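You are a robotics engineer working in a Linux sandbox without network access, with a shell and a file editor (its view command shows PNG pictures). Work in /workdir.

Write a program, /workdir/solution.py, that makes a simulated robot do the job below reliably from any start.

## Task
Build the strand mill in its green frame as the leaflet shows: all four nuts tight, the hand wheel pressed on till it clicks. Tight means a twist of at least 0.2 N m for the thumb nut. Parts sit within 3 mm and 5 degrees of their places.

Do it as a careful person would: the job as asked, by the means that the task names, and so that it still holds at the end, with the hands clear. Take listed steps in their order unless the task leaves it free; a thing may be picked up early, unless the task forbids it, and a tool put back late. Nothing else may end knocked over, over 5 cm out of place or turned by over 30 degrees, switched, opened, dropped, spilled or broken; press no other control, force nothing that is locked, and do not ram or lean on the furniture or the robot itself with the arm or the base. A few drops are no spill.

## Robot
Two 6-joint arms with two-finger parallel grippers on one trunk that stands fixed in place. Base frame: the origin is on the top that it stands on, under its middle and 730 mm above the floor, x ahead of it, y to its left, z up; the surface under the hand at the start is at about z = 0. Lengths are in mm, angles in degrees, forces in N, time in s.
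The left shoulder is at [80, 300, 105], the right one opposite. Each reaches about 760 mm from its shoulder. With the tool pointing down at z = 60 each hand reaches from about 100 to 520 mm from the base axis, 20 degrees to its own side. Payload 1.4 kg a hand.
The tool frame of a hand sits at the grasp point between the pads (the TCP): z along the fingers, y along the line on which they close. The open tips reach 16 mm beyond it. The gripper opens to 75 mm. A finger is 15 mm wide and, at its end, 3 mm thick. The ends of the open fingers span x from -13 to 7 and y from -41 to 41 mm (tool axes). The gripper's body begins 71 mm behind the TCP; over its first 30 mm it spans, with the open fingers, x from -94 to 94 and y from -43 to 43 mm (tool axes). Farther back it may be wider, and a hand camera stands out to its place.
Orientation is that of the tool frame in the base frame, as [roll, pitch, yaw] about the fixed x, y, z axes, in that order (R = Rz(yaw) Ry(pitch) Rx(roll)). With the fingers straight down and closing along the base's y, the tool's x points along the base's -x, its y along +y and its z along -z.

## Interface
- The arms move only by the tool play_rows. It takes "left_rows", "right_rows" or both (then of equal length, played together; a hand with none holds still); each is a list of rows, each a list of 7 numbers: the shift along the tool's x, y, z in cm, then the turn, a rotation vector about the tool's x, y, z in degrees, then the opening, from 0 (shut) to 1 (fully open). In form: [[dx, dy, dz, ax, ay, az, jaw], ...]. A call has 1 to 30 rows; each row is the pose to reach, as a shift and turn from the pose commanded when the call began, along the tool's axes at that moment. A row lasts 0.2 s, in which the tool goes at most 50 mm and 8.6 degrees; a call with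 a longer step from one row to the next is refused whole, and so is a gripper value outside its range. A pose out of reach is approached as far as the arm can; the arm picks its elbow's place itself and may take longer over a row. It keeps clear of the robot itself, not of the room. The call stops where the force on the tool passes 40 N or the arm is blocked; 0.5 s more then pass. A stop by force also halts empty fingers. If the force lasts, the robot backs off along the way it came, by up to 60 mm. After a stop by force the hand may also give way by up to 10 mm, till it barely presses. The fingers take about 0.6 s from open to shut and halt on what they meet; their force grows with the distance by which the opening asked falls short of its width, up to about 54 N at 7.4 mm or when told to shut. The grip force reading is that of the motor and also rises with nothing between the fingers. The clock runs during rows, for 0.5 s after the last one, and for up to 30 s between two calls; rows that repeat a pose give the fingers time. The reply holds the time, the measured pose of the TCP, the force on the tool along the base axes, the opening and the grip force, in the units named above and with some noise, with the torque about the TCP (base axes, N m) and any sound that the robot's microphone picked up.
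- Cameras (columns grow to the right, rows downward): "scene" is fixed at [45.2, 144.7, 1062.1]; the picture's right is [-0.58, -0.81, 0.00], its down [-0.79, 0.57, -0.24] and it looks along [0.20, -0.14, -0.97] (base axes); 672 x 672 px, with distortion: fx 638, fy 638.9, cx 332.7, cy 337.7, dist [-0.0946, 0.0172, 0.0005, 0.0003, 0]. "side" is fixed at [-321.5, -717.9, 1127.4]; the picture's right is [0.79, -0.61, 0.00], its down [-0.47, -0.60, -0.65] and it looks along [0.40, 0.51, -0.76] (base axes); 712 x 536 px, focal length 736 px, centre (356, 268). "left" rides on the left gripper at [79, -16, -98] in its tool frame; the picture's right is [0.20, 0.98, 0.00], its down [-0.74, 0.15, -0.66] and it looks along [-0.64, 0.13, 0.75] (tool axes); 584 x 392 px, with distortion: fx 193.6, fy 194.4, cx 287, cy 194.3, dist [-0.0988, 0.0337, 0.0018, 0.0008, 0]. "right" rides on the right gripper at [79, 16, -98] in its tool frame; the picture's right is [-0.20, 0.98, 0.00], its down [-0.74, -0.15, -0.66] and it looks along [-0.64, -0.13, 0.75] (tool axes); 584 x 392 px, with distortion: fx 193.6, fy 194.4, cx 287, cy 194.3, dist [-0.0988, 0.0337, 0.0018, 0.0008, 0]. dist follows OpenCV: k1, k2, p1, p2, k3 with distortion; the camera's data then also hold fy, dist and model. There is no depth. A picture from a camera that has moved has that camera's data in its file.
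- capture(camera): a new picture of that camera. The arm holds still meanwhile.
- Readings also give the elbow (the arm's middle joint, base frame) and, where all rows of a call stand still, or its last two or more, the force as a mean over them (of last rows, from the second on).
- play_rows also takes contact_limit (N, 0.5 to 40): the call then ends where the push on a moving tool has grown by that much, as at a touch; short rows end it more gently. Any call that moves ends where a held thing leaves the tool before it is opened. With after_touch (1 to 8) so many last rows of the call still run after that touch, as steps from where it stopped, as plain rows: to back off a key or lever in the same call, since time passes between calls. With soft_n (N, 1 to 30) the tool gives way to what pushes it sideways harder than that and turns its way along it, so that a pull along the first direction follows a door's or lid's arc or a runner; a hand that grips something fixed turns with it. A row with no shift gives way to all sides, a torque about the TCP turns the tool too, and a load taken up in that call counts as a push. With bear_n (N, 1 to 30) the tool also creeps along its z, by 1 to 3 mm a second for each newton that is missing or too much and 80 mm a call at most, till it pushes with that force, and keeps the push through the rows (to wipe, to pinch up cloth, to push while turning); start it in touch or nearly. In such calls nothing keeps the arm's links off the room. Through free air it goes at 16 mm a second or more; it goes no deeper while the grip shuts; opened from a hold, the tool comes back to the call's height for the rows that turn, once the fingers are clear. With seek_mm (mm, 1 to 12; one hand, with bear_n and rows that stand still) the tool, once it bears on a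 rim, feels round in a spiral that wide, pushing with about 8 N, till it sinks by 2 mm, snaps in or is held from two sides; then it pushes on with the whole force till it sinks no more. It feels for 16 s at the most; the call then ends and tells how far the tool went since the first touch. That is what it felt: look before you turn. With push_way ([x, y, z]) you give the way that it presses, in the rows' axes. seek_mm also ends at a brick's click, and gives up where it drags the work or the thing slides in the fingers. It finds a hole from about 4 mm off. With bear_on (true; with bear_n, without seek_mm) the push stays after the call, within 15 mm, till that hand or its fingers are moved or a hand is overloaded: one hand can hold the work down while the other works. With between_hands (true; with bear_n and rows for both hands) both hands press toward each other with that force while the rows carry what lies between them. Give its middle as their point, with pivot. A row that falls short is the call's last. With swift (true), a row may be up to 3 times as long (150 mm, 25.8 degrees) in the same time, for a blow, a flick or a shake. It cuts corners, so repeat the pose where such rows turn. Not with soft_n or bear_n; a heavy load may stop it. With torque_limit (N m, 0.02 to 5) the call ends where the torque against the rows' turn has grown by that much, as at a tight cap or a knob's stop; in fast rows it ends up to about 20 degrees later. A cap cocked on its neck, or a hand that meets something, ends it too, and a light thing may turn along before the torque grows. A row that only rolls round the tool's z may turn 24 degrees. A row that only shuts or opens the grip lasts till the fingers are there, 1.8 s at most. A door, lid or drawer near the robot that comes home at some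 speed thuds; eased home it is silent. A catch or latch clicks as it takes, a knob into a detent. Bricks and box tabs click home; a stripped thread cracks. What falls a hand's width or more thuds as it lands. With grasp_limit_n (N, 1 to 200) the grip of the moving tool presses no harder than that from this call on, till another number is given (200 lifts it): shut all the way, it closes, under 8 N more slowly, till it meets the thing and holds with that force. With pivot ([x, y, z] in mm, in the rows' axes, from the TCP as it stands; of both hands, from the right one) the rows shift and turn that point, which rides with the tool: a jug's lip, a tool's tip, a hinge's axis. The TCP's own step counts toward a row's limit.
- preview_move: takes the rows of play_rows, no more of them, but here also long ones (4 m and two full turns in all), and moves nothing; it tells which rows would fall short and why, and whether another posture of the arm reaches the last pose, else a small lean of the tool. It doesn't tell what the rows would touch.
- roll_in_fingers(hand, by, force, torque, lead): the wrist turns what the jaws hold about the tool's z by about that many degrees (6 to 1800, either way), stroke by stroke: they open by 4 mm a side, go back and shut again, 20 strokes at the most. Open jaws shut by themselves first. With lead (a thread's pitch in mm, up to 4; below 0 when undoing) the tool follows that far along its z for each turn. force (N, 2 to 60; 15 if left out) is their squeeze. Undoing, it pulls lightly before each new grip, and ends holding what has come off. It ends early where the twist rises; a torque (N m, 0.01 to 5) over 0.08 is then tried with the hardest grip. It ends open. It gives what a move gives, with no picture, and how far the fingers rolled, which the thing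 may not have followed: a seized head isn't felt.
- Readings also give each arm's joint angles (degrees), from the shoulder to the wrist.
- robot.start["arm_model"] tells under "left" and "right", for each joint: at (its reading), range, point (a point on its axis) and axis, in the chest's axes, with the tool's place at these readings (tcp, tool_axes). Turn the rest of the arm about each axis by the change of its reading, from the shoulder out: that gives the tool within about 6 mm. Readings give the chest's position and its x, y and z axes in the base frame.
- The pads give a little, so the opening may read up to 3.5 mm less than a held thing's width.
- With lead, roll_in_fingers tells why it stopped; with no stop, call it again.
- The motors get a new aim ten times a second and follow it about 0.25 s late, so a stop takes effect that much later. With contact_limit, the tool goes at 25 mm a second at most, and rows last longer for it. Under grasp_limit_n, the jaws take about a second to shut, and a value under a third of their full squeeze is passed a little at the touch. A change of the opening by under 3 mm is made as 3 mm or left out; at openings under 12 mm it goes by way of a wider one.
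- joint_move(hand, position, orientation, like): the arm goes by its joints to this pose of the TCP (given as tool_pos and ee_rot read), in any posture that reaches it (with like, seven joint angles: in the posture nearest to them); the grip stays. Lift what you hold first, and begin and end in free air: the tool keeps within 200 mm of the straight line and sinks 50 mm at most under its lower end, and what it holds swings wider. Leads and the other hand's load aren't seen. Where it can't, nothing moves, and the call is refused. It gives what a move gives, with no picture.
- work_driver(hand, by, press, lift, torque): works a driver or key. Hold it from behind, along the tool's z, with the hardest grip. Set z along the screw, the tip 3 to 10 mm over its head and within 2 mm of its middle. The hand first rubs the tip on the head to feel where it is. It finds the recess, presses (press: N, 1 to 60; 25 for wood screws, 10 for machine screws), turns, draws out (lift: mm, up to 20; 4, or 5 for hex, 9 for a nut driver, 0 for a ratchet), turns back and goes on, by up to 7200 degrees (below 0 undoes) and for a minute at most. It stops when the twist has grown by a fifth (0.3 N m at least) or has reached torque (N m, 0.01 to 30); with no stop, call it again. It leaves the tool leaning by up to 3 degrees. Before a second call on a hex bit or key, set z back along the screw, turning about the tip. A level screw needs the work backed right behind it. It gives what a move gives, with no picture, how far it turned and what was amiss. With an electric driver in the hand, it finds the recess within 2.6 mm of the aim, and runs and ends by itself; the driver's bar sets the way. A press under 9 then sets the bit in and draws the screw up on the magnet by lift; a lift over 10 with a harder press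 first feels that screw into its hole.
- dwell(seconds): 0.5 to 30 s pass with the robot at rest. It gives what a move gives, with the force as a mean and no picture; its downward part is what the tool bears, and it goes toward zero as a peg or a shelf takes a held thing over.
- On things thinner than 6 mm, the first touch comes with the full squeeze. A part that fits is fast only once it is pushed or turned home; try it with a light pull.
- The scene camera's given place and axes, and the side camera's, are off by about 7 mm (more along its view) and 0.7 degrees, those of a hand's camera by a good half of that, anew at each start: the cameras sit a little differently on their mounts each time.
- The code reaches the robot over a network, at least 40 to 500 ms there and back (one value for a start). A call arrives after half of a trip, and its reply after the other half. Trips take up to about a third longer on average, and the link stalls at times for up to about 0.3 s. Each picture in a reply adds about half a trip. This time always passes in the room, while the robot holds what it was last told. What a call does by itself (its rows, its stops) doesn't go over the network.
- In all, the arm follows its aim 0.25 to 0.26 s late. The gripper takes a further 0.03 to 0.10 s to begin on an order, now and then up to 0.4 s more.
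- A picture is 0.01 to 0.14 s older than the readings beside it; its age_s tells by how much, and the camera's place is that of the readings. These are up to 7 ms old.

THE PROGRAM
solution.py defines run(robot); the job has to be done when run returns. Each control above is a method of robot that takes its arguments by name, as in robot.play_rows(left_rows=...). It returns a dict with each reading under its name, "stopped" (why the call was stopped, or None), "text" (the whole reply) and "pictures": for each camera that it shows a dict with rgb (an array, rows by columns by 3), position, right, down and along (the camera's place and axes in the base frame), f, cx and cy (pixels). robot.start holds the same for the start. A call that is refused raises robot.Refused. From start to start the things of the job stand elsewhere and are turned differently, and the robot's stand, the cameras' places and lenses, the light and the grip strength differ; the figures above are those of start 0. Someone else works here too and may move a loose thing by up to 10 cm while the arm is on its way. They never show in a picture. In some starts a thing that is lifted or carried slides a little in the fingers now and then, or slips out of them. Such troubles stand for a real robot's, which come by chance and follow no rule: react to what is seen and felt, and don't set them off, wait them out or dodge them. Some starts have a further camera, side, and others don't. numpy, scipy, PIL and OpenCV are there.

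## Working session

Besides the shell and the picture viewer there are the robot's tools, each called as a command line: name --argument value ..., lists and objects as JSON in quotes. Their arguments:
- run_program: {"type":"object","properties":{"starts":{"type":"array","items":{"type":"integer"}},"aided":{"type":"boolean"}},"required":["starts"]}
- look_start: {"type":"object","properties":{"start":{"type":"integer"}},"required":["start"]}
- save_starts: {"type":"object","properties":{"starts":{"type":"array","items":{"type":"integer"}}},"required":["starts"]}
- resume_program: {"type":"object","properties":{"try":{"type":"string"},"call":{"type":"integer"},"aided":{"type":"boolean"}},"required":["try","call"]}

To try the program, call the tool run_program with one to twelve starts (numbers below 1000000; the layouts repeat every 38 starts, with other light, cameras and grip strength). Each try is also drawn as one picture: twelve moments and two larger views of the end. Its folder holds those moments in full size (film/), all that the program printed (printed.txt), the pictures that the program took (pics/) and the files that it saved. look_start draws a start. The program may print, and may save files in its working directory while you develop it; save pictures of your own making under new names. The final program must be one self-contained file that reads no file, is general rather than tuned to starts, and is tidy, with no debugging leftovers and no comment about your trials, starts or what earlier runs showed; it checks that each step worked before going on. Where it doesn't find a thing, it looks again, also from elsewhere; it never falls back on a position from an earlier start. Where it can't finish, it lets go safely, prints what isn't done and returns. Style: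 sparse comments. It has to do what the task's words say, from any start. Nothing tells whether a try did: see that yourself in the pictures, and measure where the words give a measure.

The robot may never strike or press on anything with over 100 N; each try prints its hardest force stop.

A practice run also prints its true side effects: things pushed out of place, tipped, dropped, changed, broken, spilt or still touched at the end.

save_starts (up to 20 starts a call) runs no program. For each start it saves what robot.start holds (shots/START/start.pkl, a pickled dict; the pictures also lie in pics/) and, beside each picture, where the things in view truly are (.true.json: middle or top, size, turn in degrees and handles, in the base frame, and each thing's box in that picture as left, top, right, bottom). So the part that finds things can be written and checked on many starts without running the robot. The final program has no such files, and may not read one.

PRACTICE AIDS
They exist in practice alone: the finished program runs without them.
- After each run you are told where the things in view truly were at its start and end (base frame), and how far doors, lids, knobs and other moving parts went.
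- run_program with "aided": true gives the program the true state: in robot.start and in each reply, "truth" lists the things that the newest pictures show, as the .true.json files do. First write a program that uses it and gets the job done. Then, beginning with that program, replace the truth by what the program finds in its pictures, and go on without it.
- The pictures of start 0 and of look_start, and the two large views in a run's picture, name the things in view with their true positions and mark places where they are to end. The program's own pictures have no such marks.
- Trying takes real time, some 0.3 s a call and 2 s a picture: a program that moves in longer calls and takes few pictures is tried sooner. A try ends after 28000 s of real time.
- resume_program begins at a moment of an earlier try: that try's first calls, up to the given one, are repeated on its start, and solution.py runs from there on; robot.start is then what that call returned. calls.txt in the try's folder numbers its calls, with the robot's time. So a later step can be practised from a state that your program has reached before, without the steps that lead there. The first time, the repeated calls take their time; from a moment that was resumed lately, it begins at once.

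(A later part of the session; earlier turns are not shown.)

```bash
cd /workdir/dev; cat job.py
```

```text
# ---------------------------------------------------------------- taking a part and setting it in

TIGHT, NUT_OPENING = 0.2, 38.0


class Handler(Planner):
    def locate(self, arm, part, shot, reach=14):
        """Fits a loose part near where it is thought to be."""
        solids, view = part.kind.solids, inv(shot.T)
        if part.holder:
            self.locate_holder(arm, part.holder, shot, reach)
        others, steel = arm.in_view() + self.around(shot, [part]), part.kind.paint == "steel"
        near, wide = (table_doubt(part.T, *size, loose=6 * part.askew) for size in ((2, 2), (12, 10)))
        tries = [(near, None)] * bool(part.holder or reach <= 5)
        if not part.holder:
            tries += [] if steel else [(wide, cover(shot, solids, view @ part.T, reach)[2])]
            tries += [(wide, None)]
        for doubt, start in tries:
            before = arm.tool  #D
            fit = arm.sight(shot, solids, part.T, others, [(start, (4, 3, 2, 2))], doubt, 0.17 if steel else 0.3)
            print('  locate %s %.2f a%.2f n%.0f s%.1f' % (part.kind.name, fit.score, fit.agree, fit.count, fit.surprise), fit.good, self.robot.n, untwist(inv(part.T) @ fit.place)[[0, 1, 5]], untwist(inv(before) @ arm.tool))  #D
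            NOTE('locate', shot, fit)  #D
            if fit.good:
                part.T = fit.place
                if part.kind is BRASS and abs(part.T[2, 2]) > 0.9:
                    part.ribs += ribs(shot, fit.T)
                    print('  ribs %.1f' % part.ribs, round(part.T[2, 2]))  #D
                    if part.ribs * part.T[2, 2] < -1:
                        say('flipped', self.robot.n)  #D
                        part.T = part.T @ pose(R=rot(OVER))
                return True
        return False

    def locate_holder(self, arm, holder, shot, reach):
        T, parts = self.holders[holder], [p for p in self.parts if p.holder is holder]
        solids = holder.solids + [s for p in parts for s in placed(p.kind.solids, inv(T) @ p.T)]
        start = cover(shot, solids, inv(shot.T) @ T, reach)[2] if reach > 14 else None
        doubt = table_doubt(T, reach / 4, 1, 0)
        fit = arm.sight(shot, solids, T, arm.in_view(), [(start, (7, 5, 3, 2, 2))], doubt, 0.25)
        print('  holder %.2f a%.2f n%.0f s%.1f' % (fit.score, fit.agree, fit.count, fit.surprise), fit.good, untwist(inv(T) @ fit.place)[[0, 1, 5]])  #D
        NOTE('holder', shot, fit)  #D
        if fit.good:
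            self.holders[holder] = fit.place
            for part in parts:
                part.T = fit.place @ inv(T) @ part.T

    def recognise(self, part, shots, fits):
        """Makes out what a loose part is and how it lies; fits are those of the earlier shots."""
        shot, point = shots[-1], part.T[:3, 3]
        new = self.make_out(shot, part.kind, point, 22, part.astray, [part])
        if not part.astray and not (new and new[0].score > (0.2 if part.kind.paint == "steel" else 0.5)):
            part.astray = True
            new = self.make_out(shot, part.kind, point, 22, True, [part])
        same = settle_on(shot, part.kind.solids, part.T, (8, 6, 4, 3, 2), self.around(shot, [part]),
                         ASKEW if part.askew else 1.0)
        for fit in new[:4] + [weigh(shot, same, part.kind, 1.1 if part.sure else 0.6)]:
            fit.tried = {shot: fit}
            fits.append(fit)
        for fit, other in itertools.product(fits, shots):
            if other not in fit.tried:
                again = settle_on(other, fit.kind.solids, fit.place, (4, 3, 2), self.around(other, [part]),
                                  ASKEW if fit.askew else 1.0)
                stayed = max(fit.kind.apart(fit.place, again.place)) < 12
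                fit.tried[other] = weigh(other, again, fit.kind, fit.odds * stayed)
        fits.sort(key=lambda fit: -sum(f.merit for f in fit.tried.values()))
        print('  recognise', self.robot.n, [(f.kind.name[:5] + '*' * f.askew, ' '.join('%.2f/%.0f' % (g.score, g.merit) for g in f.tried.values()), '%.1f' % f.place[2, 2]) for f in fits[:3]])  #D
        if not any(plausible(f, True) or f.score > 0.35 for f in fits[0].tried.values()):
            return False
        best = fits[0].tried[shot]
        part.kind, part.T, part.askew = best.kind, best.place, best.askew
        self.parts = [p for p in self.parts if p is part or p.state != "loose" or norm(p.T[:3, 3] - part.T[:3, 3]) > 15]
        return len(shots) > part.astray

    def adopt(self, part):
        """Counts a part that has dropped into its seat as set in."""
        for seat in self.empty:
            T = seat.out(seat.T, seat.stop)
            distance, angle = part.kind.apart(part.T, T)
            if seat.kind is part.kind is not WHEEL and distance < 4.5 and angle < 12:
                part.T, part.state, seat.part = T, "placed", part
                say('adopted', seat.name, distance, angle)  #D

    def inspect(self, arm, part):
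        """Looks at a part and its neighbours from near by; a part that is not there is forgotten."""
        shots, fits = [], []
        for shot in self.views(arm, part.T[:3, 3], 190, 3):
            shots.append(shot)
            known = part.holder or self.recognise(part, shots, fits)
            if known and self.locate(arm, part, shot, 25 if part.holder else 4):
                part.seen_by, part.sure = part.seen_by | {arm}, True
                self.lost_at = self.lost_at if self.missing() or not part.astray else None
                self.adopt(part)
                return self.review(shot)
        self.forget(part)
        if not part.sure:
            self.mirages.append(part.T[:3, 3])
        for shot in shots:
            self.review(shot)

    def see_grip(self, arm, shot, slid=False):
        """Fits the held part; a free fit is believed only where it is clearly the better one."""
        others, wide = arm.in_view(False) + self.around(shot), (9, 6, 4, 3, 2, 2)

        def fitted(doubt, reaches, turn=0):
            grip = pose(EZ * (TIP - PAD), rot(EY * turn)) @ pose(EZ * (PAD - TIP)) @ arm.grip
            scene = [(arm.part.kind.solids, inv(arm.lens) @ grip)] + others
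            return Fit(shot, scene, 0, adjoint(inv(grip)) @ np.diag(doubt), reaches)

        fit, moved = fitted((1, 0.2, 1, 0.2, 0.3, 0.2), (3, 2, 2)), fitted((5, 0.3, 5, 0.3, 0.5, 0.3), wide)
        angles = (0,) if moved.score > 0.5 else range(-30, 31, 10)
        turned = max((fitted((5, 0.3, 5, 0.6, 6, 0.6), wide, turn) for turn in angles), key=lambda f: f.count)
        free = turned if turned.count > 1.12 * moved.count else moved
        print('  grip %.2f n%.0f s%.1f' % (fit.score, fit.count, fit.surprise), self.robot.n, untwist(arm.lens @ fit.T @ inv(arm.grip)), 'free %.2f n%.0f' % (free.score, free.count), untwist(arm.lens @ free.T @ inv(arm.grip)))  #D
        if free.count > 1.3 * fit.count + 5 or slid and free.count > fit.count:
            fit = free
            say('slid', arm.part.kind.name, self.robot.n, untwist(arm.lens @ free.T @ inv(arm.grip)))  #D
        NOTE('grip', shot, fit)  #D
        arm.grip = arm.lens @ fit.T
        if fit.score < 0.25: say('unsure grip', arm.part.kind.name, self.robot.n)  #D

    def pick(self, move):
        arm, part = move.arm, move.part
        part.seen_by, arm.trying = set(), part.T @ move.grasp
        self.use(arm)
        self.travel(arm, shifted(part.T @ move.grasp, EZ * LIFT), move.gap)
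        for height, within, reach in ((LIFT, 0, 14), (20, 1.5, 5), (0, 1.0, 3)):
            if within and norm(arm.reach(shifted(part.T @ move.grasp, EZ * height), within)[:3]) > 4:
                raise Trouble(f"the {arm.name} hand does not get to the {part.kind.name}")
            seen = self.locate(arm, part, self.hide(arm.look(), arm), reach)
            if height and not seen or (part.T @ move.grasp)[2, 2] > 0:
                raise Trouble(f"the {part.kind.name} does not lie as it did")
        part.ribs = 0.0
        arm.set_jaw(0, 3, grasp_limit_n=200)
        print('  gap', arm.gap, move.width, arm.reply[arm.name + '_finger_force'])  #D
        if not -4.5 < arm.gap - move.width < 2:
            part.astray = not part.holder
            raise Trouble(f"the fingers did not get hold of the {part.kind.name}")
        grip = inv(arm.tool) @ part.T
        across = move.grip[1, :3]
        skew = np.degrees(np.cross(grip[:3, :3] @ across, EY))
        arm.grip = pose((grip[0, 3], move.grip[1, 3], grip[2, 3]), rot(skew) @ grip[:3, :3])
        arm.part, arm.width, arm.trying = part, move.width, None
        part.state, part.holder, part.astray, part.askew = "held", None, False, False
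        for _ in range(4):
            arm.slide(shifted(arm.tool, EZ * LIFT))
            if Room([(FRAME, np.eye(4), 0)]).distance(part.kind.solids, (arm.tool @ arm.grip)[None])[0] > 8:
                break
        self.see_grip(arm, arm.look(), norm(skew) > 6)

    def push_aside(self, part, arm, start, shift, gap):
        """Slides a part along the table with the fingertips."""
        part.seen_by, arm.trying, start = set(), start, shifted(start, -part.T[:3, 3])
        self.use(arm)
        self.travel(arm, shifted(start, part.T[:3, 3] + EZ * LIFT), gap)
        for height in (12, 0):
            self.locate(arm, part, self.hide(arm.look(), arm), 5)
            if norm(arm.reach(shifted(start, part.T[:3, 3] + EZ * height), 1.5)[:3]) > 5:
                raise Trouble(f"the {arm.name} hand does not get behind the {part.kind.name}")
        part.T, part.astray, part.ribs = shifted(part.T, shift), True, 0.0
        end = shifted(start, part.T[:3, 3] + 6 * unit(shift))
        arm.refuge = end[:3, 3] + EZ * LIFT, -EZ
        arm.slide(end, 5)
        say('pushed', part.kind.name, arm.name, shift, untwist(inv(end) @ arm.tool), arm.force, self.robot.n)  #D
        arm.slide(shifted(end, -8 * unit(shift) + EZ * 3))
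        arm.slide(shifted(arm.tool, EZ * LIFT))
        arm.trying = None

    def let_go(self, arm, width, state):
        part = arm.part
        arm.set_jaw(min(75, width), 3)
        part.T, part.state, arm.part, arm.trying = arm.tool @ arm.grip, state, None, None

    def set_down(self, move):
        arm, part = move.arm, move.part
        self.travel(arm, shifted(move.T, EZ * LIFT) @ inv(arm.grip))
        self.see_grip(arm, arm.look())
        arm.reach(shifted(move.T, EZ * 8) @ inv(arm.grip), 1.5)
        for height in range(3, -14, -2):
            arm.slide(shifted(move.T, EZ * height) @ inv(arm.grip), 4)
            if (arm.tool @ arm.grip)[2, 3] - move.T[2, 3] - height > 2.5:
                break
        arm.slide(shifted(move.T, EZ * (height + 1.5)) @ inv(arm.grip), 4)
        say('set down', part.kind.name, move.T[:2, 3], height, self.robot.n)  #D
        self.let_go(arm, arm.width + 4, "loose")
        arm.set_jaw(opening(arm.width))
        part.shifts += 1
        part.T = move.rest
        part.astray = part.kind.turnover(move.rest, part.kind.rests[0]) > 5 or not np.allclose(move.T, move.rest)
        arm.slide(shifted(arm.tool, EZ * LIFT))

    def lay_down(self, arm):
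        """Opens the hand just over a free place, however the part lies in it."""
        part, spots = arm.part, self.stations(arm.part, [arm])
        if not spots:
            raise Trouble(f"there is no place to put down the {part.kind.name}")
        T = pose(spots[0], lean(arm.bearing(spots[0]), 0))
        low = min(carry(T @ arm.grip, part.kind.corners)[:, 2].min(), T[2, 3] - TIP)
        self.travel(arm, shifted(T, EZ * (LIFT - low)))
        arm.reach(shifted(T, EZ * (3 - low)), 2, pace=6)
        self.let_go(arm, opening(arm.width), "loose")
        part.astray, part.shifts = True, part.shifts + 1
        say('laid down', part.kind.name, self.robot.n)  #D
        arm.slide(shifted(arm.tool, EZ * 2 * LIFT))

    def hover(self, move, height, within):
        """Holds the part so far out from its seat, and looks at both, till they are in line."""
        arm, goal = move.arm, move.seat.out(move.T, height)
        for _ in range(4):
            arm.reach(goal @ inv(arm.grip), within)
            shot = self.hide(arm.look(), arm)
            self.sight_frame(arm, shot)
            self.see_grip(arm, shot)
            off = untwist(inv(goal) @ arm.tool @ arm.grip)
            print('  hover', height, '->', untwist(pose(-goal[:3, 3]) @ arm.tool @ arm.grip @ inv(goal) @ pose(goal[:3, 3])))  #D
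            if np.abs(off).max() < 2.5 * within:
                return
            if norm(off[3:]) > 4 and self.with_grip(move).cost == np.inf:
                raise Trouble(f"the {arm.part.kind.name} has slid too far in the fingers")

    def with_grip(self, move):
        """The rest of a move, given how the part lies in the hand."""
        arm = move.arm
        poses = [move.T] if move.seat else [move.rest, move.T]
        return Move(move.part, None, Ends(arm, self.room(arm), move.part.kind, poses, move.seat, True, price=0.25))

    def press(self, arm, seat, T, height, pace=4):
        """Asks for the held part to come so near its seat; gives how far it trails."""
        goal = seat.out(T, height)
        arm.slide(goal @ inv(arm.grip), pace)
        lag = goal[:3, 3] - (arm.tool @ arm.grip)[:3, 3]
        print('  press %.1f' % height, 'lag', lag, 'force', arm.force, self.robot.n)  #D
        return lag

    def feel_in(self, arm, seat, T):
        """Pecks at the likeliest places of the seat's mouth till the part goes in; gives the seat as felt."""
        spots = np.mgrid[-5:5.1:0.5, -5:5.1:0.5].reshape(2, -1).T @ (EX, np.cross(seat.way, EX))
        chance, offset, lead = np.exp(-(norm(spots, axis=1) / 2.2) ** 2), np.zeros(3), np.zeros(3)
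        for _ in range(18):
            path = []
            for height in seat.mouth - np.arange(-1, 12, 2.5):
                lag = self.press(arm, seat, shifted(T, offset + lead), height)
                behind = lag @ seat.way
                met = offset + lead - lag + seat.way * behind
                depth = seat.mouth - height - behind
                if depth > {NUT: 3.3, WHEEL: 7.5}.get(seat.kind, 6):
                    return shifted(T, met)
                path = [met] if behind < 1.2 else path + [met]
                if behind < 1.2 and height > seat.mouth - 2:
                    lead = np.clip(lead + 0.8 * (offset - met), -3, 3)
                if behind > (4 if depth > 1 else 2.5) and height < seat.mouth:
                    break
            chance *= 1 - 0.9 * np.exp(-(norm(spots[:, None] - np.array(path), axis=2).min(1) / 1.2) ** 2)
            chance *= 1 - 0.3 * np.exp(-norm(spots - offset, axis=1) ** 2)
            say('peck', seat.name, offset[[0, 1 + (seat.kind is WHEEL)]], met[[0, 1 + (seat.kind is WHEEL)]], '%.1f' % (height + behind - seat.mouth), self.robot.n)  #D
            offset = spots[chance.argmax()]
            arm.slide(seat.out(shifted(T, offset + lead), seat.mouth + 5) @ inv(arm.grip), 8)
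        raise Trouble(f"the {seat.name} does not go in")

    def approach(self, move):
        """Brings the part to its seat and into the mouth; gives the seat as felt."""
< truncated lines 262-263 >
...ying = move.T @ inv(arm.grip)
        self.travel(arm, seat.out(move.T, seat.clear) @ inv(arm.grip), way=seat.way)
        self.hover(move, seat.clear, 1.5)
        if seat.clear > seat.mouth + 30:
            self.hover(move, seat.clear - 10, 1.0)
        self.hover(move, seat.mouth + 5, 0.7)
        arm.sounds.clear()
        felt = self.feel_in(arm, seat, move.T)
        print(seat.name, arm.name, 'felt', felt[:3, 3] - move.T[:3, 3], self.robot.n)  #D
        return felt

    def leave_in(self, move, width, distance):
        """Lets go of a part in its seat and draws the hand back; a finger that lies under it slides out first."""
        arm, seat = move.arm, move.seat
        self.let_go(arm, width, "placed")
        seat.part, move.part.T = move.part, seat.out(move.T, seat.stop)
        across, end = arm.tool[:3, 1], seat.out(arm.tool, distance)
        if abs(across @ seat.way) > 0.25:
            arm.slide(shifted(arm.tool, 28 * unit(across * (across @ seat.way) - seat.way)), 10)
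            say('slid out', seat.name, 'tilt %.0f' % np.degrees(np.arcsin(abs(across @ seat.way))), arm.force, self.robot.n)  #D
        arm.slide(end)

    def insert(self, move):
        arm, seat = move.arm, move.seat
        felt, low = self.approach(move), move.fall or -2
        rocks = [3 * EY, -3 * EY, 3 * EX, -3 * EX]
        for height in np.linspace(seat.mouth - 10, low, max(seat.mouth - 11 - int(low), 0) // 8 + 2)[1:]:
            behind = self.press(arm, seat, felt, height, 8) @ seat.way
            while rocks and behind > 3.5 and height + behind > seat.fall + 6:
                rocked = pose(felt[:3, 3], rot(rocks.pop(0)) @ felt[:3, :3])
                behind = self.press(arm, seat, rocked, height) @ seat.way
                say('rocked', seat.name, len(rocks), '%.0f %.1f' % (height, behind), self.robot.n)  #D
                felt = rocked if behind < 3 else felt
            if behind > 4.5:
                break
        if behind > 3:
            self.press(arm, seat, felt, height + behind - 1)
            if height + behind > seat.fall + 6:
                raise Trouble(f"the {seat.name} jams on its way in")
        self.leave_in(move, arm.width + 6, seat.clear - max(low, 0))
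        self.confirm(arm, seat)
        seat.done = True

    def confirm(self, arm, seat):
        """Makes sure, from where the hand is or else from other sides, that the part is where it should be by now."""
        part = seat.part
        for shot in itertools.chain([self.hide(arm.look(), arm)], self.views(arm, part.T[:3, 3], 190, 2)):
            self.sight_frame(arm, shot)
            doubt = adjoint(pose(R=part.T[:3, :3].T)) @ np.diag([*(0.5 + 3 * np.abs(seat.way)), 0.5, 0.5, 0.5])
            scene = [(part.kind.solids, inv(shot.T) @ part.T)] + arm.in_view() + self.around(shot, [part])
            fit = Fit(shot, scene, 0, doubt, (5, 3, 2, 2))
            off = (shot.T @ fit.T)[:3, 3] - part.T[:3, 3]
            print('  check', seat.name, '%.2f a%.2f n%.0f' % (fit.score, fit.agree, fit.count), off, self.robot.n)  #D
            NOTE('check', shot, fit)  #D
            if fit.score > 0.25 and fit.count > 10 and -3 < off @ seat.way < 4 + seat.stop:
                return
            say('doubt', seat.name, '%.2f n%.0f' % (fit.score, fit.count), off, self.robot.n)  #D
        seat.part, part.state, part.astray, part.askew = None, "loose", True, True
        raise Trouble(f"the {seat.name} is not in its place")

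    # ------------------------------------------------------------ the nuts

    def stroke(self, arm, seat):
        """The longest clockwise turn of the hand round a stud, as a row of poses."""
        room, centre = self.room(arm, [seat.part]), seat.T[:3, 3] + EZ * 5
        bearing, options = arm.bearing(centre), []
        for forward in range(0, 46, 5):
            tools = np.array([pose(centre, lean(bearing + swing, forward)) @ pose(EZ * (PAD - TIP))
                              for swing in np.arange(120, -121, -7.5)])
            fine = leeway(arm.solve(tools, rough=True)) > 9
            for z in (0, 20):
                fine &= room.clearance(arm, shifted(tools, EZ * z), NUT_OPENING) > 1.5
            for good, run in itertools.groupby(range(len(tools)), fine.__getitem__):
                run = list(run)
                spare = max(0, len(run) - 19) // 2
                if good:
                    options.append((min(len(run), 19) - forward / 8, tools[run[spare:spare + 19]]))
        return max(options, key=lambda option: option[0], default=(0, []))[1]

    def tighten(self, seat):
        """Runs a nut down its stud, stroke by stroke, till the wrist feels well over the twist asked for."""
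        arm, tools = max(((arm, self.stroke(arm, seat)) for arm in self.arms),
                         key=lambda option: len(option[1]) + 6 * (not option[0].is_parked()))
        if len(tools) < 5:
            raise Trouble(f"there is no room to turn the {seat.name}")
        self.use(arm)
        print('stroke', seat.name, arm.name, len(tools), 'lean %.0f' % np.degrees(np.arccos(-tools[0][2, 2])))  #D
        above = shifted(tools[0], EZ * 20)
        self.travel(arm, above, NUT_OPENING)
        self.confirm(arm, seat)
        self.travel(arm, above, NUT_OPENING)
        arm.reach(above, 1.5)
        if norm(arm.reach(tools[0], 1.5)[:3]) > 7:
            raise Trouble(f"the fingers do not get round the {seat.name}")
        idle, twists, snug = [0.0], [0.0], False
        for count in range(9 * 48 // (len(tools) - 1)):
            arm.set_jaw(0, grasp_limit_n=32 if len(twists) < 12 else 200)
            if not 21 < arm.gap < 28:
                raise Trouble(f"the fingers missed the {seat.name}")
            qs, at = arm.solve(shifted(tools, -EZ)) + arm.trim, 0
            if not snug:
                snug = arm.follow(qs, torque_limit=0.2) or arm.torque[2] - np.median(idle) > 0.2
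                at = norm(qs - arm.q, axis=1).argmin()
                idle += [arm.torque[2]] * (not snug)
                print('  stroke', count, at, arm.gap, arm.force, arm.torque, (arm.tool @ pose(EZ * 10))[:3, 3] - seat.T[:3, 3], self.robot.n)  #D
            while snug and at + 1 < len(qs):
                at += 1
                arm.follow(qs[at:at + 1])
                twists.append(arm.torque[2] - np.median(idle))
                print('  twist', at, arm.gap, arm.force, arm.torque, (arm.tool @ pose(EZ * 10))[:3, 3] - seat.T[:3, 3], self.robot.n)  #D
                if min(twists[-2:]) > 1.8 * TIGHT or (np.array(twists) > 1.6 * TIGHT).sum() > 5:
                    print('tight after', count, 'strokes', np.array(twists[-5:]), 'idle %.2f' % np.median(idle), self.robot.n)  #D
                    arm.set_jaw(NUT_OPENING)
                    arm.slide(shifted(arm.tool, EZ * 30))
                    seat.part.T = seat.T
                    self.confirm(arm, seat)
                    seat.done = True
                    return
            snug = snug and (twists[-1] > 0.15 or len(twists) < 4)
            if count == 0:
                self.sight_frame(arm, self.hide(arm.look(), arm))
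            arm.set_jaw(NUT_OPENING)
            arm.follow(arm.solve(tools[at::-1]) + arm.trim)
        raise Trouble(f"the {seat.name} does not get tight")

    def set_nut(self, move):
        felt = self.approach(move)
        for height in (3.5, 5.5):
            self.press(move.arm, move.seat, felt, height)
        self.leave_in(move, NUT_OPENING, 20)

    # ------------------------------------------------------------ the wheel

    def press_on(self, move):
        """Slides the wheel on, then pushes along the shaft, harder and harder, till it clicks."""
        arm, seat = move.arm, move.seat

        def clicked():
            return any("snap" in sound or "click" in sound for sound in arm.sounds)

        felt = self.approach(move)
        for height in range(4, -9, -2):
            if self.press(arm, seat, felt, height) @ seat.way > 2.5 or clicked():
                break
        q = arm.solve(shifted(arm.tool, seat.way))
        for push in np.arange(3, 36, 2.5):
            if clicked() or norm(arm.force) > 35:
                break
            arm.follow([q + arm.trim + levers(q, seat.way @ arm.foot[:3, :3]) * push / STIFFNESS], 6)
            print('  push', push, arm.force, arm.torque, (arm.tool @ arm.grip)[:3, 3] - move.T[:3, 3], arm.sounds, self.robot.n)  #D
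        print('wheel', arm.sounds, arm.force, 'push', push, (arm.tool @ arm.grip)[:3, 3] - move.T[:3, 3])  #D
        arm.follow([arm.q + arm.trim], 6)
        if not clicked():
            raise Trouble("the hand wheel does not click")
        self.leave_in(move, opening(arm.width), seat.clear)
        seat.part.T, seat.done = move.T, True


# ---------------------------------------------------------------- the job

class Job(Handler):
    def __init__(self, robot):
        super().__init__(robot)
        self.steps, self.sought = seats(), None

    def loose(self):
        return [p for p in self.parts if p.state == "loose" and p.kind is self.empty[0].kind]

    def look_for_parts(self):
        kind = self.empty[0].kind
        if self.missing() and self.sought != (self.missing(), kind in self.missing()) or not self.loose():
            self.search(kind)
            self.sought = self.missing(), kind in self.missing()
        if not self.loose():
            near = [p for p in self.parts if p.state == "loose" and not p.holder and self.odds_at(p.T[:3, 3]) > 0.6]
            for part in near:
                self.forget(part)
            self.fallen.add(kind)
            self.mirages, self.lost_at = [], None
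            raise Trouble(f"no {kind.name} is to be seen")

    def fetch(self):
        """Takes one step toward holding a part for an empty seat; gives the move once it is held."""
        self.look_for_parts()
        for part in self.parts:
            if part.state == "loose" and part.astray and not part.seen_by:
                return self.inspect(self.nearest_arm(part.T[:3, 3]), part)
        move = self.plan(self.loose(), self.empty)
        if move.cost > 80 and not all(arm.is_parked() for arm in self.arms):
            self.use(None)
            move = self.plan(self.loose(), self.empty)
        seen = [p for p in self.loose() if p.seen_by]
        if seen and move.part not in seen:
            other = self.plan(seen, self.empty)
            move = other if other.cost < move.cost + 6 else move
        for part in self.loose():
            if move.cost > 80 and self.squeeze == 6 and part.seen_by and not part.holder and not part.askew:
                cost, *push = self.nudge(part)
                print('nudge', cost, move.cost)  #D
                if cost + 20 < move.cost:
                    return self.push_aside(part, *push)
        if move.cost == np.inf:
            self.squeeze = min(self.squeeze + 3, 6)
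            for part in self.loose():
                part.seen_by, part.astray = set(), not part.holder
            raise Trouble(f"there is no way to take a {self.empty[0].kind.name}")
        print('plan', move.part.kind.name, move.part.T[:3, 3], move.arm.name, move.seat and move.seat.name, '%.0f' % move.cost, move.fall)  #D
        if move.arm not in move.part.seen_by:
            return self.inspect(move.arm, move.part)
        self.pick(move)
        self.squeeze = 0.0
        return self.with_grip(move)

    def advance(self, step):
        """Does the next thing that a step of the leaflet needs."""
        self.empty = [seat for seat in step if not seat.part]
        for seat in step:
            if seat.part and not seat.done:
                if seat.kind is NUT:
                    return self.tighten(seat)
                self.confirm(self.nearest_arm(seat.T[:3, 3]), seat)
                seat.done = True
                return
        move = None if self.held() else self.fetch()
        if not self.held():
            return
        if move is None:
            move = self.relay(self.held(), self.empty)
        if move.cost == np.inf:
            move = self.plan([self.held()], self.empty)
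        if move.cost == np.inf:
            self.lay_down(self.busy_arm())
        elif move.seat:
            {NUT: self.set_nut, WHEEL: self.press_on}.get(move.part.kind, self.insert)(move)
        else:
            self.set_down(move)

    def busy_arm(self):
        return next((arm for arm in self.arms if arm.part), None)

    def held(self):
        return self.busy_arm() and self.busy_arm().part

    def recover(self):
        """Frees the hands after a trouble, and notes what was lost or did not work."""
        for arm in self.arms:
            if arm.part and not arm.holds():
                arm.part.T = arm.tool @ arm.grip
                self.forget(arm.part)
                arm.part = self.sought = None
            elif arm.trying is not None:
                arm.snags.append(arm.trying)
            arm.trying = None
            if not arm.part and arm.jaw == 0 and arm.gap > 2:
                arm.set_jaw(min(75, arm.gap + 12))
            arm.back_out()

    def fill(self, step, count):
        """Works on a step till so many of its seats are done."""
        troubles, shaken = 0, False
        for _ in range(50):
            if sum(seat.done for seat in step) >= count:
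                return
            try:
                if shaken:
                    self.recover()
                shaken = False
                self.advance(step)
            except (Trouble, ValueError, cv2.error) as trouble:
                say('TROUBLE', self.robot.n, str(trouble)[:90])  #D
                if not isinstance(trouble, Trouble): say(traceback.format_exc()[-400:])  #D
                troubles, shaken = troubles + 1, True
                if troubles > 12:
                    raise
            if not shaken and not self.held():  #D
                mark(self, 'done')  #D
        raise Trouble(f"the {step[0].kind.name} takes too many tries")

    def build(self):
        for step in self.steps:
            for count in range(1, len(step) + 1):
                self.fill(step, count)

    def stand_down(self):
        """Puts down what a hand holds and folds the arms away."""
        for _ in range(3):
            with contextlib.suppress(Trouble):
                self.recover()
                if self.held():
                    move = self.relay(self.held(), [], onward=False)
                    if move.cost < np.inf:
                        self.set_down(move)
                    else:
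                        self.lay_down(self.busy_arm())
                return self.use(None)


def run(robot):
    job = Job(robot)
    try:
        job.survey()
        job.build()
    except Exception as trouble:
        print("Gave up:", trouble)
    job.stand_down()
    undone = [seat.name for step in job.steps for seat in step if not seat.done]
    print("Not done: " + ", ".join(undone) if undone else "The strand mill is built.")
```

```bash
cd /workdir/dev; cat arm.py; cat parts.py
```

```text
# ---------------------------------------------------------------- one arm

class Trouble(Exception):
    """A step did not go as it should."""


class Barred(Trouble):
    """The robot would not take the arm all the way."""


class Arm:
    """Moves an arm in the mill's axes, and learns from its pictures how the hand differs from its readings."""

    # Doubt in: the foot, the hand on its flange, what is left over nearby; per joint offset, sag, gain and play.
    DOUBT = np.array([(16, 16, 6, 0.8, 0.8, 1.5), (1.5, 1.5, 1.5, 0.4, 0.4, 0.7), (0.5, 0.5, 0.5, 0.15, 0.15, 0.15),
                      (1, 2, 2, 2, 2, 2), (0, 0.25, 0.3, 0.4, 1.5, 0), (0.2, 1, 0.4, 0.4, 1, 0.2),
                      (0.04, 0.02, 0.02, 0.02, 0.04, 0.02)], float).ravel()
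    USUAL = np.array([0, 10, 0, -30, 0, 0.0])

    def __init__(self, robot, name):
        self.robot, self.name, self.side = robot, name, 1 if name == "left" else -1
        x, y, _ = np.add(robot.start["arm_model"][name]["point"][0], robot.start["chest position"])
        self.base = self.origin = flat(x, y)
        self.x, self.P = np.zeros(42), np.diag(self.DOUBT ** 2)
        self.x[[36, 40]] = -0.07
        self.q, self.play, self.trim = None, np.zeros(6), np.zeros(6)
        self.part = self.grip = self.width = self.refuge = self.trying = None
        self.sounds, self.snags = [], []
        self.parked = np.array([62.0 * self.side, -5, -25, -19, 0, 0])
        self.note(robot.start)
        self.aim, self.jaw, self.adrift = self.read, self.gap, False
        shot = Shot(robot.start["pictures"][name])
        self.lens = self.listed_lens = inv(self.read) @ shot.T
        self.find_fingers(shot)

    def find_fingers(self, shot):
        T, doubt = inv(self.listed_lens), adjoint(self.listed_lens) @ spread(4, 0.4)
        fingers = [s for side in (-1, 1) for s in placed(FINGERS[side][:3], pose(EY * side * self.gap / 2))]
        scene = [(fingers, T), ([box((-94, 4), pm(60), (-101, -60), "finger")], T)]
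        fit = Fit(shot, scene, 0, doubt, (16, 10, 6, 4, 3, 2, 2))
        print(self.name, 'fingers %.2f' % fit.score, inv(fit.T)[:3, 3] - self.listed_lens[:3, 3])  #D
        if fit.score > 0.3:
            self.lens = inv(fit.T)

    def note(self, reply):
        self.reply, self.gap = reply, reply[self.name + "_finger_gap"]
        self.force = np.array(reply.get(self.name + "_mean force", reply[self.name + "_ft_force"]), float)
        self.sounds += [reply["heard"]] if reply.get("heard") else []
        self.torque = np.array(reply[self.name + "_wrist_torque"], float)
        turned = Rotation.from_euler("xyz", reply[self.name + "_ee_rot"], degrees=True).as_matrix()
        self.moved_to(pose(reply[self.name + "_tool_pos"], turned))

    def moved_to(self, read):
        q = joints(inv(self.base) @ read)
        if self.q is not None:
            step = q - self.q
            self.play = np.clip(self.play + np.sign(step) * np.maximum(np.abs(step) - 0.06, 0) / 0.08, -1, 1)
            keep = np.ones(42)
            keep[12:18] = np.exp(-norm(step) / 25)
            self.x *= keep
            self.P = self.P * np.outer(keep, keep) + np.diag((1 - keep ** 2) * self.DOUBT ** 2)
        self.read, self.q = read, q

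    def bend(self, q, x):
        """What to add to read joint angles."""
        offset, sag, gain, play = np.moveaxis(x[..., 18:].reshape(*x.shape[:-1], 4, 6), -2, 0)
        torque = gravity(q, self.part.kind.mass if self.part else 0) - (0, 8, 5.5, 0.3, 0, 0)
        return offset + sag * torque + gain * np.radians(q - self.USUAL) + play * self.play

    def tool_for(self, x):
        return self.origin @ twist(x[..., :6]) @ chain(self.q + self.bend(self.q, x))[..., 6, :, :] @ twist(
            x[..., 6:12] + x[..., 12:18])

    @property
    def tool(self):
        return self.tool_for(self.x)

    @property
    def foot(self):
        return self.origin @ twist(self.x[:6])

    @property
    def aimed(self):
        return joints(inv(self.base) @ self.aim)

    def solve(self, tools, rough=False):
        """The readings at which the hand would truly be in these poses."""
        true = joints(inv(self.foot) @ tools @ inv(twist(self.x[6:12] + self.x[12:18])))
        if rough:
            return true - self.x[18:24] - self.x[30:36] * np.radians(true - self.USUAL)
        return true - self.bend(true - self.bend(true, self.x), self.x)

    def body(self, parked=False):
        links = self.foot @ chain(self.parked if parked else joints(inv(self.foot) @ self.tool))
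        return [(LIMBS[k], links[k]) for k in range(5)] + hand_scene(links[6], self.gap) + [(WRIST, links[6])]

    def rows(self, poses, jaws):
        steps = untwist(inv(self.aim) @ poses) * (0.1, 0.1, 0.1, 1, 1, 1)
        return {self.name + "_rows": np.c_[steps, np.clip(np.broadcast_to(jaws, len(steps)) / 75, 0, 1)].tolist()}

    def run(self, qs, jaws=None, **options):
        """Plays one row for each set of joint angles."""
        jaws = np.full(len(qs), self.jaw) if jaws is None else jaws
        poses = self.base @ chain(qs)[:, 6]
        for k in range(0, len(poses), 30):
            moves = np.abs(untwist(inv(self.aim) @ poses[k:k + 30])).max() > 0.05
            try:
                self.note(self.robot.play_rows(**self.rows(poses[k:k + 30], jaws[k:k + 30]), **options))
            except self.robot.Refused as refusal:
                raise Trouble(f"the {self.name} arm refused a move: {refusal}") from refusal
            self.aim, self.jaw = poses[k:k + 30][-1], jaws[k:k + 30][-1]
            stopped = self.reply["stopped"]
            if stopped:
                self.aim, self.trim, self.adrift = self.read, np.zeros(6), True
                if "torque_limit" in options and "torque" in stopped:
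                    return True
                raise Trouble(f"the {self.name} arm {stopped}")
            if any("out of reach" in key for key in self.reply):
                self.adrift = True
                if moves:
                    self.aim_here()
                    raise Barred(f"the {self.name} arm fell short")
            if self.part and self.jaw == 0 and not self.holds():
                raise Trouble(f"the {self.part.kind.name} slipped out")
        return False

    def aim_here(self):
        """Makes the pose where the hand is the commanded one; after a stop that is known only roughly."""
        self.aim, self.trim, self.adrift = self.read, np.zeros(6), True
        turn = Rotation.from_matrix(self.aim[:3, :3]).as_euler("xyz", degrees=True)
        with contextlib.suppress(self.robot.Refused):
            self.note(self.robot.joint_move(hand=self.name, position=self.aim[:3, 3].tolist(),
                                            orientation=turn.tolist(), like=self.reply[self.name + "_joint angles"]))
            self.adrift = False

    def follow(self, qs, pace=42, **options):
        """Goes along a line of joint angles at so many mm a row, and more gently near its ends."""
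        qs = np.vstack([self.aimed, np.clip(qs, LOWEST - (0, 20, 10, 0, 0, 0) + 0.3, HIGHEST - 0.3)])
        qs = np.vstack([qs[0]] + [np.linspace(a, b, int(np.abs(b - a).max()) + 2)[1:] for a, b in zip(qs, qs[1:])])
        tools = chain(qs)[:, 6]
        steps = untwist(inv(tools[:-1]) @ tools[1:])
        length, angle = norm(steps[:, :3], axis=1), norm(steps[:, 3:], axis=1)
        gone = np.cumsum(length + angle)
        speed = np.minimum(pace, 6 + 0.7 * np.minimum(gone, gone[-1] - gone))
        clock = np.r_[0, np.cumsum(np.maximum(length / speed, angle / np.minimum(8, speed / 2)) + 1e-6)]
        ticks = np.linspace(0, clock[-1], int(clock[-1]) + 2)[1:]
        rows = np.column_stack([np.interp(ticks, clock, column) for column in qs.T])
        return self.run(np.vstack([rows, rows[-1]]), **options)

    def slide(self, goal, pace=20, **options):
        """Moves the hand straight to a pose."""
        start = self.tool
        step = untwist(inv(start) @ goal)
        shares = np.linspace(0, 1, int(norm(step) / 8) + 2)[1:, None]
        return self.follow(self.solve(start @ twist(step * shares)) + self.trim, pace, **options)

    def reach(self, goal, within=1.0, tries=4, pace=20):
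        """Slides to a pose and makes up for what the joints lack; gives what is left."""
        for k in range(tries):
            try:
                self.slide(goal, pace)
            except Barred:
                say('barred', self.robot.n, untwist(inv(goal) @ self.tool))  #D
                return untwist(inv(goal) @ self.tool)
            miss = untwist(inv(goal) @ self.tool)
            if max(norm(miss[:3]), norm(miss[3:]) * 0.7) < within or k == tries - 1:
                return miss
            self.trim = np.clip(self.trim + 0.7 / (1 + k / 2) * (self.solve(goal) - self.q), -3, 3)

    def set_jaw(self, gap, rows=2, **options):
        return self.run(np.tile(self.aimed, (rows, 1)), np.full(rows, float(gap)), **options)

    def own_room(self, q, gap):
        """How far the hand stays from where the robot may bar it, and from where it is sure to: round each foot and
        round its own upper arm."""
        links, span = chain(q), 2 * abs(self.base[1, 3])
        points = np.array([(0, 1, 7), (0, -1, 7), (78, -20 * self.side, -136), (-29, 0, -67)])
        points = carry(links[..., 6, :, :], points + np.multiply.outer(gap, np.outer((0.5, -0.5, 0, 0), EY)))
        upper = carry(inv(links[..., 1, :, :]), points)
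        points[..., 1] = (points[..., 1] + span / 2) % span - span / 2
        rods = ((upper, EZ * 9, EZ * 264, 11), (points, EZ * 0, EZ * 116, 0), (points, (0, -85, 23), (0, 85, 23), 18))
        radii = np.array([71, 71, 82, 129])
        arm, *feet = [(norm(p - np.clip(p, lo, hi), axis=-1) + thin - radii).min(-1) for p, lo, hi, thin in rods]
        return [np.minimum(arm, np.minimum(*feet) + doubt) for doubt in (0, 22)]

    def allows(self, tools, gap, spare=0):
        """Whether the robot would take the hand through these poses, with so many mm to spare on all sides."""
        if self.own_room(self.solve(tools, rough=True), gap)[0].min() > 25:
            return True
        ways = (EX, EY, -EX, -EY) if spare else (EX,)
        tools = np.array([shifted(T, spare * way) for T in tools for way in ways])
        qs = self.solve(tools[::-1 - len(tools) // 22][::-1])
        arch = np.outer(np.sin(np.arange(1, 9) / 2.9), (0, -25, 0, 0, 0, 0))
        lead = np.linspace(self.aimed, qs[0], 9)[1:] + arch
        try:
            text = self.robot.preview_move(**self.rows(self.base @ chain(np.vstack([lead, qs]))[:, 6], gap))["text"]
        except self.robot.Refused:
            say('preview refused', traceback.format_exc()[-150:])  #D
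            return True
        short = re.search(r"fall short: row ([\d, ]+)", text)
        return not short or int(short[1].split(",")[-1]) <= len(lead)

    def qualms(self, tools):
        """A cost for poses near those that have given trouble."""
        return sum(12 * (norm(tools[..., :3, 3] - snag[:3, 3], axis=-1) < 25)
                   * ramp((tools[..., :3, :3] * snag[:3, :3]).sum((-1, -2)), 2.7, 3) for snag in self.snags)

    def bearing(self, point):
        x, y, _ = point - self.foot[:3, 3]
        return np.degrees(np.arctan2(y, x))

    def is_parked(self):
        return np.abs(self.q - self.parked).max() < 10

    def holds(self):
        return self.gap > min(self.width - 4.5, self.width / 2)

    def back_out(self):
        """Draws the hand back, the way it went in, to where it last was free."""
        if self.refuge:
            point, way = self.refuge
            depth = (self.tool[:3, 3] - point) @ way
            if depth > 2:
                self.slide(shifted(self.tool, -way * depth), 10)

    def look(self):
        shot = Shot(self.robot.capture(camera=self.name)["pictures"][self.name])
        self.moved_to(shot.T @ inv(self.listed_lens))
        shot.T = self.tool @ self.lens
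        return shot

    def in_view(self, held=True):
        """What of the hand, and in it, the camera sees."""
        T = inv(self.lens)
        return hand_scene(T, self.gap) + ([(self.part.kind.solids, T @ self.grip)] if self.part and held else [])

    def sight(self, shot, solids, T, others, searches, free=np.zeros((6, 1)), least=0.3):
        """Fits a thing, free to have the given twists, and learns from it; the fit gets the thing's pose.
        The searches, each a first guess and its reaches, are tried till one is convincing."""
        def seen(x, at):
            return inv(self.tool_for(x) @ self.lens) @ at

        expected = seen(self.x, T)
        H = untwist(inv(expected) @ seen(self.x + 0.01 * np.eye(42), T)).T / 0.01
        noise = spread(0.25, 0.08) ** 2
        S = H @ self.P @ H.T + free @ free.T + noise
        fit = None
        for start, reaches in searches:
            new = Fit(shot, [(solids, expected if start is None else start)] + list(others), 0,
                      np.linalg.cholesky(S), reaches, expected)
            if fit is not None: print('   rival %.2f n%.0f s%.1f / %.2f n%.0f s%.1f' % (fit.score, fit.count, fit.surprise, new.score, new.count, new.surprise), untwist(inv(fit.T) @ new.T))  #D
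            if fit is None or new.surprise < 9 and (new.count > 1.15 * fit.count or fit.surprise >= 9):
                fit = new
            if fit.score > 0.55 and fit.surprise < 9:
                break
        fit.place = shot.T @ fit.T
        fit.good = fit.score > (least / 2.5 if fit.agree > 0.6 else least) and fit.count > 12 and fit.surprise < 9
        if fit.good:
            pull, x = np.zeros(6), self.x
            for _ in range(3):
                fit.place = T @ twist(free @ free.T @ pull)
                pull += np.linalg.solve(S, untwist(inv(seen(x, fit.place)) @ fit.T) - noise @ pull)
                x = self.x + self.P @ H.T @ pull
            info = fit.info * min(1, 80 / fit.count)
            gain = self.P @ H.T
            self.x, self.P = x, self.P - gain @ info @ inv(np.eye(6) + S @ info) @ gain.T
            self.P = (self.P + self.P.T) / 2
            shot.T = self.tool @ self.lens
        return fit

# ---------------------------------------------------------------- the kit, in the mill's axes:
# x from the guide's pocket toward the towers, y along the rollers (the wheel is at -y), z up

TOWER_Y, STUD_X, SLOT_Z, POST_Z, STUD_Z, POCKET_X = 45.0, 26.0, 45.3, 128.3, 147.2, -58.0
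SHAFT_END = -78.5
TIP, PAD = 16.0, 6.0


def frame_shape():
    solids = [box((-74.8, 49.8), pm(79.8), (0.6, 11.2), "green", bevel=1.5),
              box((-68, -48), pm(27), (11.2, 31.9), "green", bevel=1.5,
                  cuts=[box((-61.6, -54.4), pm(20.6), (16, 31.9))])]
    for s in (-1, 1):
        ys = s * 39, s * 51
        solids.append(box(pm(37), ys, (11.2, SLOT_Z), "green", bevel=1.5))
        for t in (-1, 1):
            solids += [box((t * 10.3, t * 37), ys, (SLOT_Z, POST_Z), "green", bevel=1.5),
                       prism(ring(t * STUD_X, s * TOWER_Y, 2.9, 16), POST_Z, STUD_Z, "steel"),
                       prism(ring(t * 50.5 - 12.5, s * 68, 6.7, 6), 11.2, 15.9, "steel")]
    return solids


def block_shape(height, paint, grooves):
    cuts = [box((s * 9.9, s * 14.4), pm(6.42), pm(height / 2)) for s in (-1, 1)]
    cuts += [prism([(x, s * (height / 2 + z)) for x, z in ring(0, 0, 5.5, 20) if z < 1e-6], *pm(9.35), axis=1)
             for s in grooves]
    return [box(pm(14.4), pm(9.35), pm(height / 2), paint, bevel=0.4, cuts=cuts)]


def roller_shape(paint, end):
    return [prism(ring(0, 0, 15, 32), -34, 34, paint, axis=1, bevel=0.5),
            prism(ring(0, 0, 5), end, 56.5, "steel", axis=1, bevel=0.8)]


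def bore(x, y, r, lo, hi, axis=2):
    return prism(ring(x, y, r, 16), lo, hi, axis=axis)


FRAME = frame_shape()
CRADLE = [box(pm(55), pm(60), (0, 6), "wood")] + [
    box(pm(52), (s * 42, s * 50), (6, 26), "wood",
        cuts=[box((x - 6, x + 6), (s * 42, s * 50), (20, 26)) for x in pm(32)])
    for s in (-1, 1)]
RACK_DECKS = 4.6, 14
RACK = [box(pm(29), pm(52), (0, 4.6), "wood")] + [box((s * 12, s * 18), pm(50), RACK_DECKS, "wood") for s in (-1, 1)]
STAND = [box(pm(16), pm(36), (0, 19.8), "wood", bevel=1)]


def turns(axis, count):
    return np.array([pose(R=rot(axis * 360 * k / count)) for k in range(count)])


def product(a, b):
    return (a[:, None] @ b).reshape(-1, 4, 4)


class Kind:
    """A sort of part: its shape, the turns that leave it the same, how it can lie and how it can be pinched."""

    def __init__(self, name, solids, same, rests, pinches, mass=0.0):
        self.name, self.solids, self.same, self.mass = name, solids, same, mass
        self.paint = solids[0].paint
        self.corners = np.vstack([s.points for s in solids])
        self.size = norm(self.corners, axis=1).max()
        self.rests = [pose(EZ * -(self.corners @ rot(v).T)[:, 2].min(), rot(v)) for v in rests]
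        grasps, widths, costs = [], [], []
        for axis, width, spot, cost in pinches:
            along = EY if axis[2] else EZ
            start = np.column_stack([np.cross(axis, along), axis, along])
            for angle in np.arange(0, 360, 7.5):
                R = rot(axis * angle) @ start
                grasps.append(pose(np.array(spot) - (TIP - PAD) * R[:, 2], R))
                widths.append(width)
                costs.append(cost)
        self.grasps, self.widths, self.costs = np.array(grasps), np.array(widths), np.array(costs)

    def yaws(self, rest, step):
        """The headings that make a difference to a part that lies so."""
        up = rest[2, :3]
        return range(0, 360 // (self.same[:, :3, :3] @ up @ up > 0.999).sum(), step)

    def turnover(self, A, B):
        """The angle between the ways up of two poses of the part."""
        return np.degrees(np.arccos(np.clip(((A @ self.same)[:, 2, :3] @ B[2, :3]).max(), -1, 1)))

    def apart(self, A, B):
        """Distance and angle between two poses of the part."""
        return norm(A[:3, 3] - B[:3, 3]), norm(rotvec(inv(A) @ B @ self.same), axis=1).min()


def block_pinches(height, ends):
    return [(EY, 18.8, (0, 0, s * (height / 2 - depth)), 0.0) for s in ends for depth in (4, 7)] + [
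        (EY, 18.8, (0, 0, 0), 0.5), (EX, 29, (0, 0, 0), 6.0)] + [(s * EZ, height, (0, 0, 0), 6.0) for s in ends]


HALF_Y, HALF_Z = turns(EY, 2), turns(EZ, 2)
UPRIGHT, OVER, ON_X, ON_Y = (0, 0, 0), (0, 180, 0), (0, 90, 0), (90, 0, 0)
BRASS = Kind("brass block", block_shape(26, "brass", (1,)), HALF_Z, (UPRIGHT, OVER, ON_X, ON_Y),
             block_pinches(26, (1, -1)), 0.09)
SPACER = Kind("spacer block", block_shape(31, "black", (1, -1)), product(HALF_Z, HALF_Y), (UPRIGHT, ON_X, ON_Y),
              block_pinches(31, (1,)))
STEEL = Kind("steel roller", roller_shape("steel", SHAFT_END), turns(EY, 36), (UPRIGHT,),
             [(s * EX, 30, (0, y, 0), abs(y) / 10) for s in (1, -1) for y in (0, -10, 10)], 0.4)
RED = Kind("red roller", roller_shape("red", -56.5), product(turns(EY, 36), HALF_Z), (UPRIGHT,),
           [(EX, 30, (0, y, 0), abs(y) / 10) for y in (0, -10, 10)], 0.12)
BAR = Kind("clamp bar", [box(pm(38), pm(9), pm(4), "steel", bevel=0.5,
                             cuts=[bore(x, 0, 3.9, -4, 4) for x in pm(STUD_X)])],
           product(HALF_Z, HALF_Y), (UPRIGHT, ON_Y),
           [(EY, 18, (x, 0, z), cost) for x, z, cost in ((0, 3, 0), (7, 3, 4), (0, 5.5, 4), (20, 4, 12), (30, 4, 20))]
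           + [(EZ, 8, (x, y, 0), cost) for x, y, cost in ((0, 4, 6), (0, 8, 12), (20, 4, 16))], 0.08)
NUT = Kind("thumb nut", [prism(ring(0, 0, 13, 12, 15), -3, 8, "black", cuts=[bore(0, 0, 3.3, -3, 8)]),
                         prism(ring(0, 0, 7, 16), -8, -3, "black", cuts=[bore(0, 0, 3.3, -8, -3)])],
           turns(EZ, 24), (UPRIGHT, (42, 0, 0), ON_Y, OVER),
           [(EY, 25.1, (0, 0, 2), 0.0), (EY, 25.1, (0, 0, -1.5), 5.0)])
WHEEL = Kind("hand wheel", [prism(ring(0, 0, 27, 40), -7.5, 7.5, "brown", bevel=1.7),
                            prism(ring(0, 0, 11), -24.5, -7.5, "brown", bevel=1.9, cuts=[bore(0, 0, 5, -24.5, -7.5)])],
             turns(EZ, 36), (UPRIGHT, (46, 0, 0), ON_Y, OVER), [(EY, 54, (0, 0, 0), 0.0), (EY, 22, (0, 0, -18), 12.0)])
GUIDE = Kind("strand guide", [box(pm(3), pm(20), pm(41), "blue", bevel=0.5,
                                  cuts=[bore(y, 30, 2.25, -3, 3, axis=0) for y in (-12, 0, 12)])],
             HALF_Z, (ON_X, ON_Y), [(EY, 40, (x, 0, z), abs(x)) for x in (0, *pm(4.5), *pm(6.5)) for z in (32, 20)]
             + [(EX, 6, (0, 0, 30), 1.0)] + [(EX, 6, (0, y, 20), 6.0) for y in pm(10)])
```

```bash
cd /workdir/dev; rm -rf ../dev_bak13; mkdir ../dev_bak13; cp geo.py see.py parts.py chain.py room.py find.py arm.py bench.py plan.py job.py ../dev_bak13/; python3 build.py final; python3 unused.py; awk 'length>120' ../solution.py; wc ../solution.py; grep -n "#D\|NOTE(\|say(\|traceback\|open(\|pickle" ../solution.py; cp ../solution.py ../solution_v13.py
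```

```text
2408 lines
unused attrs set()
undefined set()
  2408  15702 123277 ../solution.py
```

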